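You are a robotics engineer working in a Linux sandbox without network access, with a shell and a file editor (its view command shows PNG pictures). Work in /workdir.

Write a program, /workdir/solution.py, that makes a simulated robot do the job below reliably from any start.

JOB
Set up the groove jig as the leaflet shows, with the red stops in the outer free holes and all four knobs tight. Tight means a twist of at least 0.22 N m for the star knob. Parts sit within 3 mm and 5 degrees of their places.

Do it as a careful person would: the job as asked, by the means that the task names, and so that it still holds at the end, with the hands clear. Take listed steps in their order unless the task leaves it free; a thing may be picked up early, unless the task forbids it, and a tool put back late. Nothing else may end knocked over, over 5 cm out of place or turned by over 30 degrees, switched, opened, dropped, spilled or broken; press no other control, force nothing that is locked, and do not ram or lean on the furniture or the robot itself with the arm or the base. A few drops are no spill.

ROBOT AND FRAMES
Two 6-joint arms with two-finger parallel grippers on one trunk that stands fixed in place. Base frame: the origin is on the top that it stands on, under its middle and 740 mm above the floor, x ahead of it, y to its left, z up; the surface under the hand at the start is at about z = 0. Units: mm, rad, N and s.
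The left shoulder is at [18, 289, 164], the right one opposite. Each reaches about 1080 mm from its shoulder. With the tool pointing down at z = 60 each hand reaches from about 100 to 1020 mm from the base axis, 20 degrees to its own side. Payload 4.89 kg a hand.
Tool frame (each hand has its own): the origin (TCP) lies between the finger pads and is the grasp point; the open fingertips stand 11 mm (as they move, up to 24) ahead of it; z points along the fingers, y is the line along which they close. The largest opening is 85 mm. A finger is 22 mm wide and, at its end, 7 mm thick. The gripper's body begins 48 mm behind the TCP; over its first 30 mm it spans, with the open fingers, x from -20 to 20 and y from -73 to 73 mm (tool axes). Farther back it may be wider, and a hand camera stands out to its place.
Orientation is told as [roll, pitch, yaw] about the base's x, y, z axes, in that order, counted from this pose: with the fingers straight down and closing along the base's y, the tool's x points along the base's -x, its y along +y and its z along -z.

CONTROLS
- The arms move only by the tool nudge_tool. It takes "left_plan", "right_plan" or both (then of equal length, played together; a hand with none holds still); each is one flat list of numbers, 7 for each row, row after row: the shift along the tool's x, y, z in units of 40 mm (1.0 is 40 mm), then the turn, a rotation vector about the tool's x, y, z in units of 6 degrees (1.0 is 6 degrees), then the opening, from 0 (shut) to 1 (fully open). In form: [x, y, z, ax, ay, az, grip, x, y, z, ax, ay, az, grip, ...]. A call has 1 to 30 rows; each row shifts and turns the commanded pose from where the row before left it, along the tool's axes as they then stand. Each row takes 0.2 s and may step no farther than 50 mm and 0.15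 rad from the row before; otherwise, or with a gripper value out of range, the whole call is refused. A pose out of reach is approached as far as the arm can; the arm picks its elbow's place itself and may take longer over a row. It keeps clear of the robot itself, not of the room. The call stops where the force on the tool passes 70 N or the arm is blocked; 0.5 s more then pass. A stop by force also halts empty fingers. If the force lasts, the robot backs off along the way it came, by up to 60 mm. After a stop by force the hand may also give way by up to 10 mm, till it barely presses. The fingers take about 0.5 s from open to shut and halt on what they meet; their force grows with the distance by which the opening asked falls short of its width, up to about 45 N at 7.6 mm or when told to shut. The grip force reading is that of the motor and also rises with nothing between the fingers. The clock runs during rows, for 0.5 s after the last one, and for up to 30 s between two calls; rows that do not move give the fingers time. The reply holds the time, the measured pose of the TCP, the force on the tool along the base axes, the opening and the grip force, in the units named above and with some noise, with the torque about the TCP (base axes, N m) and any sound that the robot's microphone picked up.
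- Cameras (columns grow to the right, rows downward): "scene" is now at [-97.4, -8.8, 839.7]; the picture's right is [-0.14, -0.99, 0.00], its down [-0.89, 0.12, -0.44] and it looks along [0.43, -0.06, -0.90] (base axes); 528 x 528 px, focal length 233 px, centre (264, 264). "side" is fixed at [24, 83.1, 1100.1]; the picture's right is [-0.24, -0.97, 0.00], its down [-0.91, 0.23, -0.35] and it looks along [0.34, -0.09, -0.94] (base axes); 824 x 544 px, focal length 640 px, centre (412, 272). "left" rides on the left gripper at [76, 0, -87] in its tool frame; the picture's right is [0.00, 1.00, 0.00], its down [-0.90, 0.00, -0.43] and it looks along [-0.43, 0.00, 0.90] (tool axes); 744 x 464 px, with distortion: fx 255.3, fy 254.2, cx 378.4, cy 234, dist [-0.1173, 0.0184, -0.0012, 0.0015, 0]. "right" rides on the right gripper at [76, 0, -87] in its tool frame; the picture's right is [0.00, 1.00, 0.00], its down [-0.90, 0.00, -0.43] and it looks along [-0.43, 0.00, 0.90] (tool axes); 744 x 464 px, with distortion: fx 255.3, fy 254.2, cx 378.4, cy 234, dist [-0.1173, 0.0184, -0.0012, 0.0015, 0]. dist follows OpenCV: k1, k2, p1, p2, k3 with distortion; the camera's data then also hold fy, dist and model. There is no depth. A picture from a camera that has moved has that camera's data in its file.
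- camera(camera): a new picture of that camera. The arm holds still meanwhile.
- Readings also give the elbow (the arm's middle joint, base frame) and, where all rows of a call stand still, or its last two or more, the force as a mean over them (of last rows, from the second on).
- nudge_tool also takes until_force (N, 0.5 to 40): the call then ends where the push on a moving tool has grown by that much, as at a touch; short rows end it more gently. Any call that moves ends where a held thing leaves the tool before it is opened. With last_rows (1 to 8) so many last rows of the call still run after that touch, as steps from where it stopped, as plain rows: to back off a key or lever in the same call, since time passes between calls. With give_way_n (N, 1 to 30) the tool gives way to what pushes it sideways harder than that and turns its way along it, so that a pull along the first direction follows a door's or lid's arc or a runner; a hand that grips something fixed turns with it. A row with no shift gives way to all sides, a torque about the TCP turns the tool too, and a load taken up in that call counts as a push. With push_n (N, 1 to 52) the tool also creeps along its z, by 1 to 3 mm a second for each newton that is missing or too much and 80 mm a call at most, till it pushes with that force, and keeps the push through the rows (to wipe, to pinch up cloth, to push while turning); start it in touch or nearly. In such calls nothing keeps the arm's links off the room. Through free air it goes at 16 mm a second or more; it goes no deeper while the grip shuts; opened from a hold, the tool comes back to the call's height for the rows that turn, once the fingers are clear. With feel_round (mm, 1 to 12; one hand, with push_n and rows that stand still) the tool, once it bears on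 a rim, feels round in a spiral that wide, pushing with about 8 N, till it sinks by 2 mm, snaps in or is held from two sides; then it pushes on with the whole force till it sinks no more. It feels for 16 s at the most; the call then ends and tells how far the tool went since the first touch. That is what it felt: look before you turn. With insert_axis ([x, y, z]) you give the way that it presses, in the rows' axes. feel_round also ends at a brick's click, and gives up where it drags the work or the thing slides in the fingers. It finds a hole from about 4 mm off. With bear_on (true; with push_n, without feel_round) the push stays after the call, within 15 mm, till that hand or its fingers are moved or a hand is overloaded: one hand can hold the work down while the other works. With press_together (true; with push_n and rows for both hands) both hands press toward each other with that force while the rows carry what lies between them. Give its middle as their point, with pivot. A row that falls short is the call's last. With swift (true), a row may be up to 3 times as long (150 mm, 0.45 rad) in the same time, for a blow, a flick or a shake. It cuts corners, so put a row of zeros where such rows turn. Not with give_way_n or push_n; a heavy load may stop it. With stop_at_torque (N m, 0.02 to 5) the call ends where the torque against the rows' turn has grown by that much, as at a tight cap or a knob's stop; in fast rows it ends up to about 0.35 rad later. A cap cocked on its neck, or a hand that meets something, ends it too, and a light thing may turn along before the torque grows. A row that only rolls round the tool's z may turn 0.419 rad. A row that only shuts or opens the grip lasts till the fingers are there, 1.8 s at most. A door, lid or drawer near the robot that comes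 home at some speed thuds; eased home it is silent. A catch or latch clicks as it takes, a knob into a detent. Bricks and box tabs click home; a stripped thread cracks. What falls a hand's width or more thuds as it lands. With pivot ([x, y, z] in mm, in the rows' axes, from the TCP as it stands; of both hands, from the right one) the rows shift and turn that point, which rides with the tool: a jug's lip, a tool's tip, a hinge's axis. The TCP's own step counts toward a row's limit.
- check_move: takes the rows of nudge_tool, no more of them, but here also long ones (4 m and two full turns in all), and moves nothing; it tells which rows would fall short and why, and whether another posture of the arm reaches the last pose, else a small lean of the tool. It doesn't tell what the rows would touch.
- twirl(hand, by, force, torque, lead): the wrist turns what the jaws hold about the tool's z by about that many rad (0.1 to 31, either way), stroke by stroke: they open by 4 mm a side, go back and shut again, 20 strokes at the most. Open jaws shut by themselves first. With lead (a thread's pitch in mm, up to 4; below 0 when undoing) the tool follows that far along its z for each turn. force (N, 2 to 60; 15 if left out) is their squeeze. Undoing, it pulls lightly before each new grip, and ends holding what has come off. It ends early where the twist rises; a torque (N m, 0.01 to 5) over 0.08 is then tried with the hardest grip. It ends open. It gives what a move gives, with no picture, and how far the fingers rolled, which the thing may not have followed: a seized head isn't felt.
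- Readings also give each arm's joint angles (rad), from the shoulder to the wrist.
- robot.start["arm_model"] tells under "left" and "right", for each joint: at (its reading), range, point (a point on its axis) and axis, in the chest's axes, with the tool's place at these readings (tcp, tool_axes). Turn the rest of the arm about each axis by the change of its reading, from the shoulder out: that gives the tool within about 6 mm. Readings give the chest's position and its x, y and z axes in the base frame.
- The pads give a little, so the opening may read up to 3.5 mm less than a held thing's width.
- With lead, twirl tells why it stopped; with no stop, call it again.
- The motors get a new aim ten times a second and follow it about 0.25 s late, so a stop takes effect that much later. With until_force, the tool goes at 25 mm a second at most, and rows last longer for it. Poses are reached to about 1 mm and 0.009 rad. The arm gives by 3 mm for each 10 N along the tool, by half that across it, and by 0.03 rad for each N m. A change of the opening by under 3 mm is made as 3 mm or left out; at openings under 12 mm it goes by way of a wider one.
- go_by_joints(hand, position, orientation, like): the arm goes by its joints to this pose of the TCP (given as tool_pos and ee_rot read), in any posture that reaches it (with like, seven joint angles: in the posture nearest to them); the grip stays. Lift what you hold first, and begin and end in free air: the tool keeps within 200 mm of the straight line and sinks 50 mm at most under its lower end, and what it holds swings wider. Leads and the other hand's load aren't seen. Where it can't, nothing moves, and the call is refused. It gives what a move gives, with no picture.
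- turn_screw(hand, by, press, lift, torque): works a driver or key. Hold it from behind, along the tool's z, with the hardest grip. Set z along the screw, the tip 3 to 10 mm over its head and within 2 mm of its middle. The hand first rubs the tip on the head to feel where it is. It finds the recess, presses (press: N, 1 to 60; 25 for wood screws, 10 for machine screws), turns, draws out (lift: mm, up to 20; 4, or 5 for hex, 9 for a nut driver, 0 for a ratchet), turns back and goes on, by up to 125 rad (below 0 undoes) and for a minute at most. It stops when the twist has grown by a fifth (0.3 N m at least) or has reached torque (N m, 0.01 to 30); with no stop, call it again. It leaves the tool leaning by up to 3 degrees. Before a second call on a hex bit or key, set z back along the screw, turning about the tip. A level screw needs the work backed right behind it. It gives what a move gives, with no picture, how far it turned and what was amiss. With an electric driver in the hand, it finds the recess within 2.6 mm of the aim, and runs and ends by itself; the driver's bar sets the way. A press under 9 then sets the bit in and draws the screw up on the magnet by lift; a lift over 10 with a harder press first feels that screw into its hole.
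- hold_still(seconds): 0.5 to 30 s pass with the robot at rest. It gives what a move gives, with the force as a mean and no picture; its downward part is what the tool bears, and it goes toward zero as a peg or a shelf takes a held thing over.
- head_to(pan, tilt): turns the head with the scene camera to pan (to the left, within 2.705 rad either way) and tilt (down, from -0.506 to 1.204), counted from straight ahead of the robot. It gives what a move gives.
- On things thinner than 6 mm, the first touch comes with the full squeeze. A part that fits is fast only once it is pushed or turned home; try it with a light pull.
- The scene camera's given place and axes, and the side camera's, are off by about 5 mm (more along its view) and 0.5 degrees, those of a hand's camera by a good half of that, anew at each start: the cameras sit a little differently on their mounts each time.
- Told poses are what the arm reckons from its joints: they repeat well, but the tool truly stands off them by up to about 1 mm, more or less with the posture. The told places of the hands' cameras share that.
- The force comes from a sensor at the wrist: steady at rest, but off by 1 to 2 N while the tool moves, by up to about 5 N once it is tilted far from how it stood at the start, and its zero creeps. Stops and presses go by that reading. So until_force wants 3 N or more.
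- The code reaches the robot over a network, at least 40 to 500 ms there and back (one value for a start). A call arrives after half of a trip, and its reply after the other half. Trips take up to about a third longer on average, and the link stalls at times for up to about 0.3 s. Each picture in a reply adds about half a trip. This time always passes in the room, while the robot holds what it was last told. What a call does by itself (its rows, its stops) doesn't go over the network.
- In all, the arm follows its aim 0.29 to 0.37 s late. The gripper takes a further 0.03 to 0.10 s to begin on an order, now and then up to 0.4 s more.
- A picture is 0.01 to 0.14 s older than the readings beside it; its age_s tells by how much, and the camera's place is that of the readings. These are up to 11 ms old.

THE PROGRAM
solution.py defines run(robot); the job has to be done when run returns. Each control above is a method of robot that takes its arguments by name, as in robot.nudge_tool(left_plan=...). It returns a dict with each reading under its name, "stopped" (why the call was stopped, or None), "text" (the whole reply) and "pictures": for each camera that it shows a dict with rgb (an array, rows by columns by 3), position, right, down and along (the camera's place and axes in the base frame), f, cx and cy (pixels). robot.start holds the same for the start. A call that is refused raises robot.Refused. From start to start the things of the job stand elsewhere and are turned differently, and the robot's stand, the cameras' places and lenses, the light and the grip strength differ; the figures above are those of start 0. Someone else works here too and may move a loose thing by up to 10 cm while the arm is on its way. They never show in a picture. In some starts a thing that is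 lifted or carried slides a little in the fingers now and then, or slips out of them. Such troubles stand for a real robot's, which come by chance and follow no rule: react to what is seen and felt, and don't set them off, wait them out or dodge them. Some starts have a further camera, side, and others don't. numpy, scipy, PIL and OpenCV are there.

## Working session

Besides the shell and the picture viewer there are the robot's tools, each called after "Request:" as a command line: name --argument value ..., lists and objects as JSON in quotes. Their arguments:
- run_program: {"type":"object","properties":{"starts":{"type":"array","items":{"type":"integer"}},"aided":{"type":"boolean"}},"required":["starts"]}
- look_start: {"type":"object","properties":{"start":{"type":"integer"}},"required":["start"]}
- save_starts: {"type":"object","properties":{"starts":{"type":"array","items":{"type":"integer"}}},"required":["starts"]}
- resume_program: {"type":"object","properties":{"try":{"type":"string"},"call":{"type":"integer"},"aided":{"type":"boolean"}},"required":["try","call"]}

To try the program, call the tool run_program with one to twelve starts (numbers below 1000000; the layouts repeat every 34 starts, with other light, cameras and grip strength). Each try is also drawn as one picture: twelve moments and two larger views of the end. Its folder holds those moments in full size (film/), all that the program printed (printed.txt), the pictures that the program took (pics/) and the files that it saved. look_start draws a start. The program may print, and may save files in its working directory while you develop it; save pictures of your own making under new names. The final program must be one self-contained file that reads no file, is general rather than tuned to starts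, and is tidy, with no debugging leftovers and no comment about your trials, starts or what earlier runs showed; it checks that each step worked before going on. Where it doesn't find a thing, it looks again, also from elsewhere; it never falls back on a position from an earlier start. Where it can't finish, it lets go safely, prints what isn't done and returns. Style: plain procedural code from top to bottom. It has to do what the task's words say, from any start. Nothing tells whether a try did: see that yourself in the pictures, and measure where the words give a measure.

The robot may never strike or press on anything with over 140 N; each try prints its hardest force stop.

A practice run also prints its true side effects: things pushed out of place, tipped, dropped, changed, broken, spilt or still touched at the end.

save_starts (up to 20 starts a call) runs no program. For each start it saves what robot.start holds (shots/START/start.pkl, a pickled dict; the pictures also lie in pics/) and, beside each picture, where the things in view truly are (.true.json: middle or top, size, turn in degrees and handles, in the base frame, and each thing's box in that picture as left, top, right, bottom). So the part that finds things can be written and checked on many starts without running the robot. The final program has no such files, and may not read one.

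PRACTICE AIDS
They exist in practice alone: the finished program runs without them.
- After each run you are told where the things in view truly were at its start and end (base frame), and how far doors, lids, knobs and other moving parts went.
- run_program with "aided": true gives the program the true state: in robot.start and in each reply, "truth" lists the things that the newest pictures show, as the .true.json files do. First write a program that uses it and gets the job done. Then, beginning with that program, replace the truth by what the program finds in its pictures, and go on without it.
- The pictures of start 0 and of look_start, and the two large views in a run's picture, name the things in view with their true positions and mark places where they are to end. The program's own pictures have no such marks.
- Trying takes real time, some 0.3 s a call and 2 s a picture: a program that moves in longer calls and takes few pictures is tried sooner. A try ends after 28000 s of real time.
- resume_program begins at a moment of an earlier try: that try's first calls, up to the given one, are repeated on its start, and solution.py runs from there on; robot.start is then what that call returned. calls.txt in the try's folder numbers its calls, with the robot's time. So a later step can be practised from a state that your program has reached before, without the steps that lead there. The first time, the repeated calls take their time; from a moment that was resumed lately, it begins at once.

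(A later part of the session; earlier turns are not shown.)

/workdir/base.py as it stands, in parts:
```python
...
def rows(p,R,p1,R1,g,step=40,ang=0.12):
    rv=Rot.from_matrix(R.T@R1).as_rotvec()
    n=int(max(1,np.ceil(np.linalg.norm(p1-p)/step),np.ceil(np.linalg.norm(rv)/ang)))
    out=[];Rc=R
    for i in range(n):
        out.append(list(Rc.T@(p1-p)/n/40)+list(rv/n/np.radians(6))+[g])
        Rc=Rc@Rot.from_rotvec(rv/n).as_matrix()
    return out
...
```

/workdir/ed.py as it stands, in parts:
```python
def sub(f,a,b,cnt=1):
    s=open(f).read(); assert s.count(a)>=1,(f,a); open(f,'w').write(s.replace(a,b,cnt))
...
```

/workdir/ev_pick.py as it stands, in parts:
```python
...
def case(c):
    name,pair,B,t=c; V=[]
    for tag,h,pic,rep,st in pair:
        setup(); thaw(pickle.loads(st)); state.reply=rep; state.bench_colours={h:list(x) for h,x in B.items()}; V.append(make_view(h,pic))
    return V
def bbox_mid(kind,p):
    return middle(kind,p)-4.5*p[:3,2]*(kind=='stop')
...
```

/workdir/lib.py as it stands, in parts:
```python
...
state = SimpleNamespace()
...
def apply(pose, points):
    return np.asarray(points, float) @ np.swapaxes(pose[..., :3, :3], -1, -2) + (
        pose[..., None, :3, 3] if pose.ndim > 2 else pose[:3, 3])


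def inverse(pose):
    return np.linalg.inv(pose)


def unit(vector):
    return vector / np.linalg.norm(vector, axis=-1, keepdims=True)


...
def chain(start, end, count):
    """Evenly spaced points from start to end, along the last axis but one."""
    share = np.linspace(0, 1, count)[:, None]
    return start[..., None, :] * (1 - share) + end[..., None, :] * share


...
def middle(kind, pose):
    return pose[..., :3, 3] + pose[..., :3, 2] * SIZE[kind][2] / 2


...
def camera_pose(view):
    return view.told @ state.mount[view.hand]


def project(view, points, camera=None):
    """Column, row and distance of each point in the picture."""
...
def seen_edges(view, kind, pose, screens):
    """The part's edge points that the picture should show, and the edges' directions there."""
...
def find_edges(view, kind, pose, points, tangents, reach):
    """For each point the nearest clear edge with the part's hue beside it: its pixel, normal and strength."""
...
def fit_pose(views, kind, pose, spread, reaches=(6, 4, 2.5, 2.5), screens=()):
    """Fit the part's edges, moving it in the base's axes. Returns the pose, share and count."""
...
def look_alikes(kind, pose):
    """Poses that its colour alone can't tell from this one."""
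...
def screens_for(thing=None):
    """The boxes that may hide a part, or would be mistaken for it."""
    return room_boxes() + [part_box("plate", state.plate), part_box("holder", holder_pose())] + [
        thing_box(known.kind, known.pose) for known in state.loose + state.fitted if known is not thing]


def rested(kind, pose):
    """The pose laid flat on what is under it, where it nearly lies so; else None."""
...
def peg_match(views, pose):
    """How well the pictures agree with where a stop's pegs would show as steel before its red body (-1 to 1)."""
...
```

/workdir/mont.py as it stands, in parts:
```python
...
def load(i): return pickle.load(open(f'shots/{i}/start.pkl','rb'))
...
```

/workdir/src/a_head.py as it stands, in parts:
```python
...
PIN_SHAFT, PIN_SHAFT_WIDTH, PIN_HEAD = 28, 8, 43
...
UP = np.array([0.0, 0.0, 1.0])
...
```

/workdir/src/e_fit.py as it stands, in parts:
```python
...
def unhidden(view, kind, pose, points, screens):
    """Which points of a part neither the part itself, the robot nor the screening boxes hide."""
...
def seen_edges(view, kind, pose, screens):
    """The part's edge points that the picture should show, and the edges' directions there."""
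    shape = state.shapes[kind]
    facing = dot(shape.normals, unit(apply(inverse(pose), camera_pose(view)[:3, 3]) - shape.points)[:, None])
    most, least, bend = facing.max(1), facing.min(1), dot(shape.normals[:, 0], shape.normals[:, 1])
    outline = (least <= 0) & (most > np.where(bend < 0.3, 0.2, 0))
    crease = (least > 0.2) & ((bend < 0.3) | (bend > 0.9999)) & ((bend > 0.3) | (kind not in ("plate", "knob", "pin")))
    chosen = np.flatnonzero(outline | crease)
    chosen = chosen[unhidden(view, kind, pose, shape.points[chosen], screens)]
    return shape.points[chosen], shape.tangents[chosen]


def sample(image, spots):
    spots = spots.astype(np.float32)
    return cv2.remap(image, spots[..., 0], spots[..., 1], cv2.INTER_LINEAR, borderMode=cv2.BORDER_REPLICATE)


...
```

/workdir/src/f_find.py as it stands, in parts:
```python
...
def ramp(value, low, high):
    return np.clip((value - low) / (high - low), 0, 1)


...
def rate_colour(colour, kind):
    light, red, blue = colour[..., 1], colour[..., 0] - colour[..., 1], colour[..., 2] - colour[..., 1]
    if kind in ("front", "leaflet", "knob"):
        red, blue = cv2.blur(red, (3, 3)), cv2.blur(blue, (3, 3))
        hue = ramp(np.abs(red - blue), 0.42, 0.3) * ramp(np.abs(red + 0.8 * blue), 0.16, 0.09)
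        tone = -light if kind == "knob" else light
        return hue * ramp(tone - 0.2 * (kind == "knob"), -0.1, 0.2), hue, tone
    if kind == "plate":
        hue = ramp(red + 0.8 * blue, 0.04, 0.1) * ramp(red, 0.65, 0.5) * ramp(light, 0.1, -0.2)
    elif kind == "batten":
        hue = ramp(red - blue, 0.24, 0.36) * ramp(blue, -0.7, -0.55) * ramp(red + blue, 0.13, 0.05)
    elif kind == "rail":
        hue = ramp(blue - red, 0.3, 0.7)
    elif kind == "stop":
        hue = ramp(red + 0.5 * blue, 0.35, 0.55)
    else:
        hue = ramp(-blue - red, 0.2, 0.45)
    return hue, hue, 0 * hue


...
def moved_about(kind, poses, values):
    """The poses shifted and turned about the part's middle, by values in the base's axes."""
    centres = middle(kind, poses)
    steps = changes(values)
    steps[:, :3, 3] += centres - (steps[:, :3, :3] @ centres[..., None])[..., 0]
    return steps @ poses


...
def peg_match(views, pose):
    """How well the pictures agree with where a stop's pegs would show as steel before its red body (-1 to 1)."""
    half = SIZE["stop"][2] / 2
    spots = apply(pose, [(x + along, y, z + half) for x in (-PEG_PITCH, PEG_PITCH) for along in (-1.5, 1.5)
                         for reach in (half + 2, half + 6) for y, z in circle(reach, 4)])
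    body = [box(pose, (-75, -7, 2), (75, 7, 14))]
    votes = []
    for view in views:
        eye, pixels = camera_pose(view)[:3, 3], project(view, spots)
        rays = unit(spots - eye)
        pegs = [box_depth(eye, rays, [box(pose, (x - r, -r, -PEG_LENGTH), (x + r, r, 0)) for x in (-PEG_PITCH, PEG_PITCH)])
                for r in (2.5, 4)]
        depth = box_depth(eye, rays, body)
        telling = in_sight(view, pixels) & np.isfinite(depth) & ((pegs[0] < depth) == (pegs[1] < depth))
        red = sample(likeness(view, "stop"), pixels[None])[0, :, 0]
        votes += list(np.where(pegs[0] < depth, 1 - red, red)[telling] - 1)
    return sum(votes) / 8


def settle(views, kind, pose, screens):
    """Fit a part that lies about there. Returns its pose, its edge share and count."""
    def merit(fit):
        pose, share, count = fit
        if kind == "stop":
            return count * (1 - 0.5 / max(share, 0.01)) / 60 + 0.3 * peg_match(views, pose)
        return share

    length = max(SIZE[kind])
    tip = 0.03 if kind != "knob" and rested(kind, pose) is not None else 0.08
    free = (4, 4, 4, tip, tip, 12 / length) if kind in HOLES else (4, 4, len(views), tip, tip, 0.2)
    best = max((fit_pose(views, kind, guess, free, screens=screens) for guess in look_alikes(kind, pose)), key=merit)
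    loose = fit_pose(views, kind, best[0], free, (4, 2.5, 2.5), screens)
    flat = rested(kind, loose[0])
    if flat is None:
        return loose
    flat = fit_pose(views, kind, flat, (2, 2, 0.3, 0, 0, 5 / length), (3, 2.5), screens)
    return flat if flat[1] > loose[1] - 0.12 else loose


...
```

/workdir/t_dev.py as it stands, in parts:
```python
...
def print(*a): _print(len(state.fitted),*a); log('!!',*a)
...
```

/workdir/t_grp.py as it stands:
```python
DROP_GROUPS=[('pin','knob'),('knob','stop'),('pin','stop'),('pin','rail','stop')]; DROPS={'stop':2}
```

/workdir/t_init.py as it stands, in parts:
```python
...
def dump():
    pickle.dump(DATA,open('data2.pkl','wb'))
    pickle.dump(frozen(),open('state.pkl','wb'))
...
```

```bash
cd /workdir && cat > c2.py <<'E'
from ev_pick import *
S=pickle.load(open('sets/stop.pkl','rb')); kind='stop'; R=[]
for c in S:
    V=case(c); t=c[3]
    th=min((x for x in state.loose if x.kind==kind),key=lambda x:np.linalg.norm(middle(kind,x.pose)-t['centre']))
    if np.linalg.norm(middle(kind,th.pose)-t['centre'])>16 or '265:25' in c[0]: continue
    sc=screens_for(th); tip=0.03 if rested(kind,th.pose) is not None else .08; rows=[]
    for g in look_alikes(kind,th.pose):
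        p,s,n=fit_pose(V,kind,g,(4,4,4,tip,tip,12/156),screens=sc)
        ok=abs(np.degrees(np.arccos(np.clip(p[2,2],-1,1)))-t['tilt'])<9 and np.linalg.norm(bbox_mid(kind,p)-t['centre'])<4.5
        pts=[seen_edges(v,kind,p,sc) for v in V]
        pg=[find_edges(v,kind,p,a[a[:,2]<-.05],b[a[:,2]<-.05],1.5)[2] for v,(a,b) in zip(V,pts) if (a[:,2]<-.05).sum()>0]
        pg=np.concatenate(pg) if pg else np.zeros(0)
        rows.append((ok,s,n,peg_match(V,p),pg.sum(),len(pg),np.degrees(np.arccos(np.clip(p[2,2],-1,1)))))
    R.append((c[0],t['tilt'],np.array(rows)))
pickle.dump(R,open('chkM.pkl','wb'))
E
python3 c2.py; cat > c3.py <<'E'
import pickle,numpy as np
np.set_printoptions(suppress=True,linewidth=150)
R=pickle.load(open('chkM.pkl','rb'))
def test(name,f):
    m=[]
    for n,t,r in R:
        s=f(*r.T[1:6]); ok=r[:,0]>0
        m.append((round(float(s[ok].max()-s[~ok].max()),3) if ok.any() else -9,n[4:],t))
    print(name,sorted(m)[:6])
test('share',lambda s,n,p,a,b:s+.3*p)
test('count',lambda s,n,p,a,b:n*(1-.5/s)/60+.3*p)
for w in(.003,.006,.01): test('pegs%g'%w,lambda s,n,p,a,b:s+.3*p+w*(a-.4*b))
for n,t,r in R:
    if n[4:] in('263:166','265:212','263:108'): print(n,t); print(r[np.argsort(-r[:,1])][:5].round(2))
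E
python3 c3.py
```

```text
share [(0.037, '268:136', 0), (0.042, '258:124', 0), (0.046, '263:120', 90), (0.058, '265:210', 90), (0.061, '255:158', 84), (0.068, '263:166', 0)]
count [(-0.023, '263:166', 0), (0.084, '263:108', 0), (0.089, '255:140', 0), (0.13, '265:210', 90), (0.146, '261:202', 17), (0.188, '263:139', 0)]
pegs0.003 [(0.037, '268:136', 0), (0.042, '258:124', 0), (0.059, '263:166', 0), (0.082, '265:210', 90), (0.093, '261:202', 17), (0.108, '263:120', 90)]
pegs0.006 [(0.037, '268:136', 0), (0.042, '258:124', 0), (0.051, '263:166', 0), (0.078, '261:202', 17), (0.107, '265:210', 90), (0.11, '268:157', 90)]
pegs0.01 [(0.037, '268:136', 0), (0.039, '263:166', 0), (0.042, '258:124', 0), (0.058, '261:202', 17), (0.107, '268:157', 90), (0.113, '261:200', 17)]
022_263:108 0
[[  1.     0.75  74.     0.     0.     0.     0.18]
 [  0.     0.65  87.     0.     9.74  44.    90.06]
 [  0.     0.63  80.     0.     1.55  33.    89.89]
 [  0.     0.46  72.    -2.12   2.36  60.   179.83]]
022_263:166 0
[[ 1.    0.81 66.    0.    0.    0.    6.41]
 [ 1.    0.77 62.    0.    0.    0.    1.14]
 [ 1.    0.76 73.    0.    0.    0.    6.42]
 [ 0.    0.74 82.    0.   18.03 38.   89.87]
 [ 0.    0.67 74.    0.   17.52 38.   92.03]]
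022_265:212 90
[[ 1.    0.74 98.    0.   26.4  41.   87.72]
 [ 1.    0.74 98.    0.   27.14 41.   87.1 ]
 [ 0.    0.65 82.    0.    0.77 34.   92.99]
 [ 0.    0.64 80.    0.    0.85 35.   92.32]
 [ 0.    0.62 49.   -0.74  0.    0.   10.86]]
```

```bash
cd /workdir && cat > c1.py <<'E'
from ed import *
H,G,F,I,J='src/a_head.py','src/h_grasp.py','src/f_find.py','src/i_handle.py','src/j_job.py'
sub(F,'''        if kind == "stop":
            return count * (1 - 0.5 / max(share, 0.01)) / 60 + 0.3 * peg_match(views, pose)
        return share
''','''        return share + (count / 600 + 0.3 * peg_match(views, pose) if kind == "stop" else 0)
''')
sub(F,'''    best = max((fit_pose(views, kind, guess, free, screens=screens) for guess in look_alikes(kind, pose)), key=merit)
    loose = fit_pose(views, kind, best[0], free, (4, 2.5, 2.5), screens)
''','''    best = max((fit_pose(views, kind, guess, free, screens=screens) for guess in look_alikes(kind, pose)), key=merit)
    if best[1] < 0.65:
        guesses = moved_about(kind, np.tile(best[0], (8, 1, 1)), state.random.normal(size=(8, 6)) * free * (
            0.3, 0.3, 0.3, 1, 1, 0.5))
        best = max([best] + [fit_pose(views, kind, guess, free, screens=screens) for guess in guesses], key=merit)
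    loose = fit_pose(views, kind, best[0], free, (4, 2.5, 2.5), screens)
''')
E
python3 c1.py && ./mk.sh t_dev.py t_grp.py t_drop.py && (python3 ev_pick.py stop all > o1.txt 2>&1;  python3 ev_pick.py pin all >> o1.txt 2>&1 ) & (cd /workdir; sleep 3; python3 ev_pick.py knob > o2.txt 2>&1; python3 ev_pick.py batten >> o2.txt 2>&1; python3 ev_pick.py rail >> o2.txt 2>&1; python3 ev_pick.py front >> o2.txt 2>&1); wait; cat /workdir/o1.txt /workdir/o2.txt
```

```text
022_255:126 [496.0, -436.0, 26.0] 0 -> [-0.  2. -1.] 11 0.94 True
022_265:212 [188.0, 16.0, 9.0] 90 -> [ 9. -3. -9.] 16 0.85 True
022_265:253 [396.0, 115.0, 55.0] 3 -> [ 5. -7. 20.] 92 0.47 True
022_265:255 [396.0, 115.0, 55.0] 3 -> [-1.  4. 17.] 22 0.49 True
stop bad 4 of 50 34s
021_204:134 [345.0, -271.0, 29.0] 180 -> [-11.  -9. -20.] 90 0.52 False
022_263:59 [379.0, -214.0, 9.0] 90 -> [26. 11.  0.] 90 0.57 True
022_265:43 [485.0, -94.0, 27.0] 95 -> [  4.   1. -12.] 75 0.69 True
022_265:45 [485.0, -94.0, 27.0] 95 -> [ 1. -0. -7.] 90 0.59 True
022_265:64 [384.0, -219.0, 9.0] 90 -> [ 24. -14.   0.] 90 0.62 True
pin bad 5 of 64 91s
knob bad 0 of 9 16s
batten bad 0 of 5 2s
rail bad 0 of 15 7s
front bad 0 of 6 2s
```

```bash
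cd /workdir && python3 -c "
import cv2,numpy as np
a=cv2.imread('pics/e_stop.png')[:,:360]; b=cv2.imread('pics/e_pin.png')[:,180:900]
cv2.imwrite('pics/a.png',np.hstack([a,b]))"
```

```text
(no output)
```

View /workdir/pics/a.png

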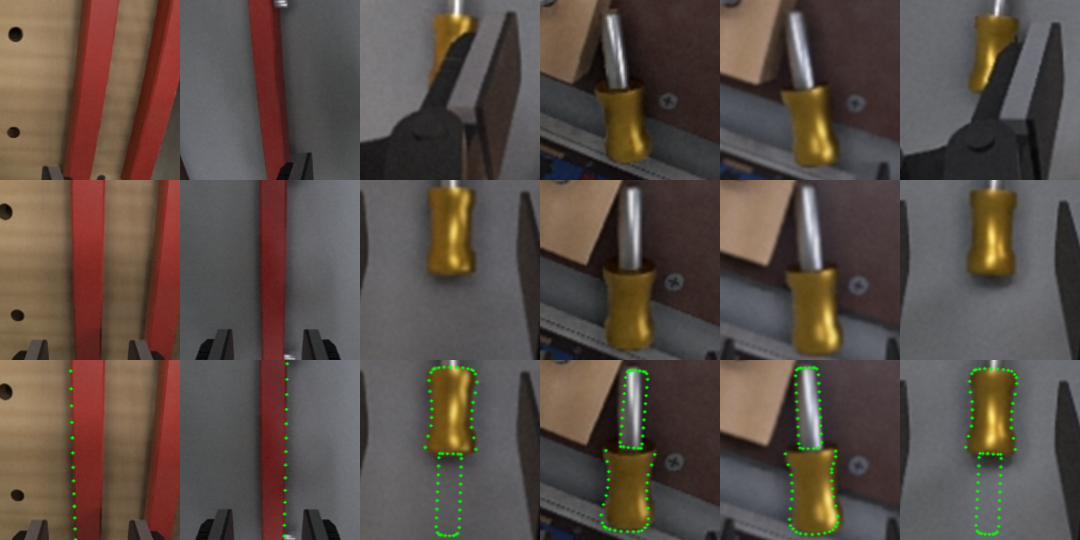

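```bash
cd /workdir && cat > c1.py <<'E'
from ed import *
H,G,F,I,J='src/a_head.py','src/h_grasp.py','src/f_find.py','src/i_handle.py','src/j_job.py'
sub('src/e_fit.py',"(most > np.where(bend < 0.3, 0.2, 0))",'(most > 0.2 * (bend < 0.3) * (kind != "stop"))')
sub(F,'''        return share + (count / 600 + 0.3 * peg_match(views, pose) if kind == "stop" else 0)
''','''        if kind == "stop":
            return share + count / 600 + 0.3 * peg_match(views, pose)
        return share + (0.25 * shaft_match(views, pose, screens) if kind == "pin" else 0)
''')
sub(F,"before its red body (-1 to 1).","before its red body (0 at best).")
sub(F,"def settle(",'''def shaft_match(views, pose, screens):
    """How much the pictures show the grey stripes of steel where a pin's shaft would be (-0.5 to 0.5)."""
    votes = []
    for view in views:
        eye = apply(inverse(pose), camera_pose(view)[:3, 3])
        facing = unit(eye * (1, 1, 0))
        points = chain(3 * UP, 21 * UP, 4) + facing * PIN_SHAFT_WIDTH / 2
        across = points[:, None] + np.linspace(-5, 5, 9)[:, None] * np.cross(facing, UP)
        colour = sample(view.log, project(view, apply(pose, across))) - view.bench
        steel = ramp(np.ptp(colour[:, 3:6].mean(1), axis=1), 0.3, 0.15) * ramp(np.ptp(colour[..., 1], axis=1), 0.08, 0.25)
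        votes += list(steel[unhidden(view, "pin", pose, points, screens)] - 0.5)
    return sum(votes) / max(len(votes), 4)


def settle(''')
E
python3 c1.py && ./mk.sh t_dev.py t_grp.py t_drop.py && (python3 ev_pick.py stop all > o1.txt 2>&1 &  python3 ev_pick.py pin all > o2.txt 2>&1 ; wait; cat o1.txt o2.txt)
```

```text
022_255:150 [382.0, -356.0, 13.0] 180 -> [  1.   0. -10.] 0 0.81 True
022_265:255 [396.0, 115.0, 55.0] 3 -> [-0. -5. 18.] 90 0.46 True
stop bad 2 of 50 45s
021_204:134 [345.0, -271.0, 29.0] 180 -> [-11.  -9. -20.] 90 0.52 False
022_265:43 [485.0, -94.0, 27.0] 95 -> [  4.   1. -12.] 75 0.69 True
022_265:45 [485.0, -94.0, 27.0] 95 -> [ 1. -0. -7.] 90 0.59 True
pin bad 3 of 64 107s
```

```bash
cd /workdir && cat mk.sh && wc -l src/*.py && cat t_dev.py
```

```text
#!/bin/bash
cd /workdir; cat src/*.py > lib.py; cat lib.py $@ > solution.py; python3 -m py_compile solution.py
   80 src/a_head.py
  288 src/b_geom.py
  205 src/c_move.py
  149 src/d_cam.py
  159 src/e_fit.py
  335 src/f_find.py
   94 src/g_survey.py
  262 src/h_grasp.py
  368 src/i_handle.py
  140 src/j_job.py
 2080 total

import pickle,os,json,time,traceback
TRUTH=[None]; DATA=[]; CALLS=[0]; LOG=[]
_tv=take_view
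def take_view(h):
    v=_tv(h); DATA.append((getattr(state,'tag',''),h,v.picture,{k:x for k,x in state.reply.items() if k!='pictures'},pickle.dumps(frozen()))); DATA[-1][3]['truth']=TRUTH[0]; log('  [view %d]'%(len(DATA)-1)); return v
def log(*a):
    s=' '.join(map(str,a))
    if s.startswith('  [view') and LOG: LOG[-1]+=' '+s.strip()
    else: LOG.append(s)
_print=print
def print(*a): _print(len(state.fitted),*a); log('!!',*a)
def show(): log(' '.join('%s(%.0f,%.0f,%.0f|%.2f|%.2f)'%(t.kind[0],*middle(t.kind,t.pose),t.pose[2,2],t.share) for t in state.loose))
class Counting:
    def __init__(s,r): s.r=r; s.Refused=r.Refused; s.start=r.start
    def __getattr__(s,n):
        f=getattr(s.r,n)
        def g(*a,**k):
            CALLS[0]+=1; r=f(*a,**k)
            st=r.get('stopped')
            if n=='camera': TRUTH[0]=r.get('truth')
            if st and 'as much as was asked' not in st and n!='twirl': log('  STOP',CALLS[0],st[:150])
            snd=[l for l in r.get('text','').split('\n') if 'sound' in l or 'heard' in l]
            if snd: log('  SOUND',CALLS[0],snd)
            return r
        return g
def frozen():
    s={k:v for k,v in vars(state).items() if k not in('robot','reply','shapes','grasps')}
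    s['loose']=[vars(t) for t in state.loose]; s['fitted']=[vars(t) for t in state.fitted]; s['held']={h:t and vars(t) for h,t in state.held.items()}
    return s
def thaw(s):
    vars(state).update(s); state.loose=[Thing(**t) for t in s['loose']]; state.fitted=[Thing(**t) for t in s['fitted']]; state.held={h:t and Thing(**t) for h,t in s['held'].items()}
def checkpoint(name):
    pickle.dump((CALLS[0],frozen(),{k:x for k,x in state.reply.items() if k!='pictures'}),open('cp_%03d.pkl'%CALLS[0],'wb')); log('#',CALLS[0],name,'t=%.0f'%state.reply['time_s'],'real=%.0f'%(time.time()-T0))
    open('log.txt','w').write('\n'.join(LOG)+'\n')
_do_step,_survey,_begin,_run,_steps,_search=do_step,survey,begin,run,job_steps,search
def search(kind): log('SEARCH',kind); _search(kind); show()
def do_step(kind,place):
    if SKIP[0]>0: SKIP[0]-=1; return
    checkpoint(kind); state.tag=kind; _do_step(kind,place)
def survey():
    if state.plate is None: _survey(); show()
SKIP=[0]
def begin(robot):
    _begin(robot); state.robot=Counting(robot)
    if robot.start.get('time_s',9)>=1:
        CALLS[0],s,rep=pickle.load(open(open('/workdir/resume.txt').read().strip(),'rb')); thaw(s); SKIP[0]=len(state.fitted)
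        state.reply=rep; state.reply=robot.hold_still(seconds=0.5)
        for h in HANDS: retrack(h)
def dev_torque(h):
    if sum(t.kind=='knob' for t in state.fitted)!=1: return
    set_grip(h,0); T=state.aim[h]; out=[]
    for a in (0,.02,.04,.06,.08,.1,.13,.16):
        follow(h,[T@turn(z=a)]*3); out.append('%.3f:%.2f'%(angle_between(T,measured_pose(h)),wrench(h)[5]))
        if abs(wrench(h)[5])>.42: break
    log('  torque',measured_opening(h),' '.join(out))
def run(robot):
    global T0
    T0=time.time(); np.set_printoptions(suppress=True)
    try: _run(robot)
    except Exception: log(traceback.format_exc()); _print(traceback.format_exc()[-500:])
    finally:
        checkpoint('end'); pickle.dump(DATA,open('data3.pkl','wb'))
```

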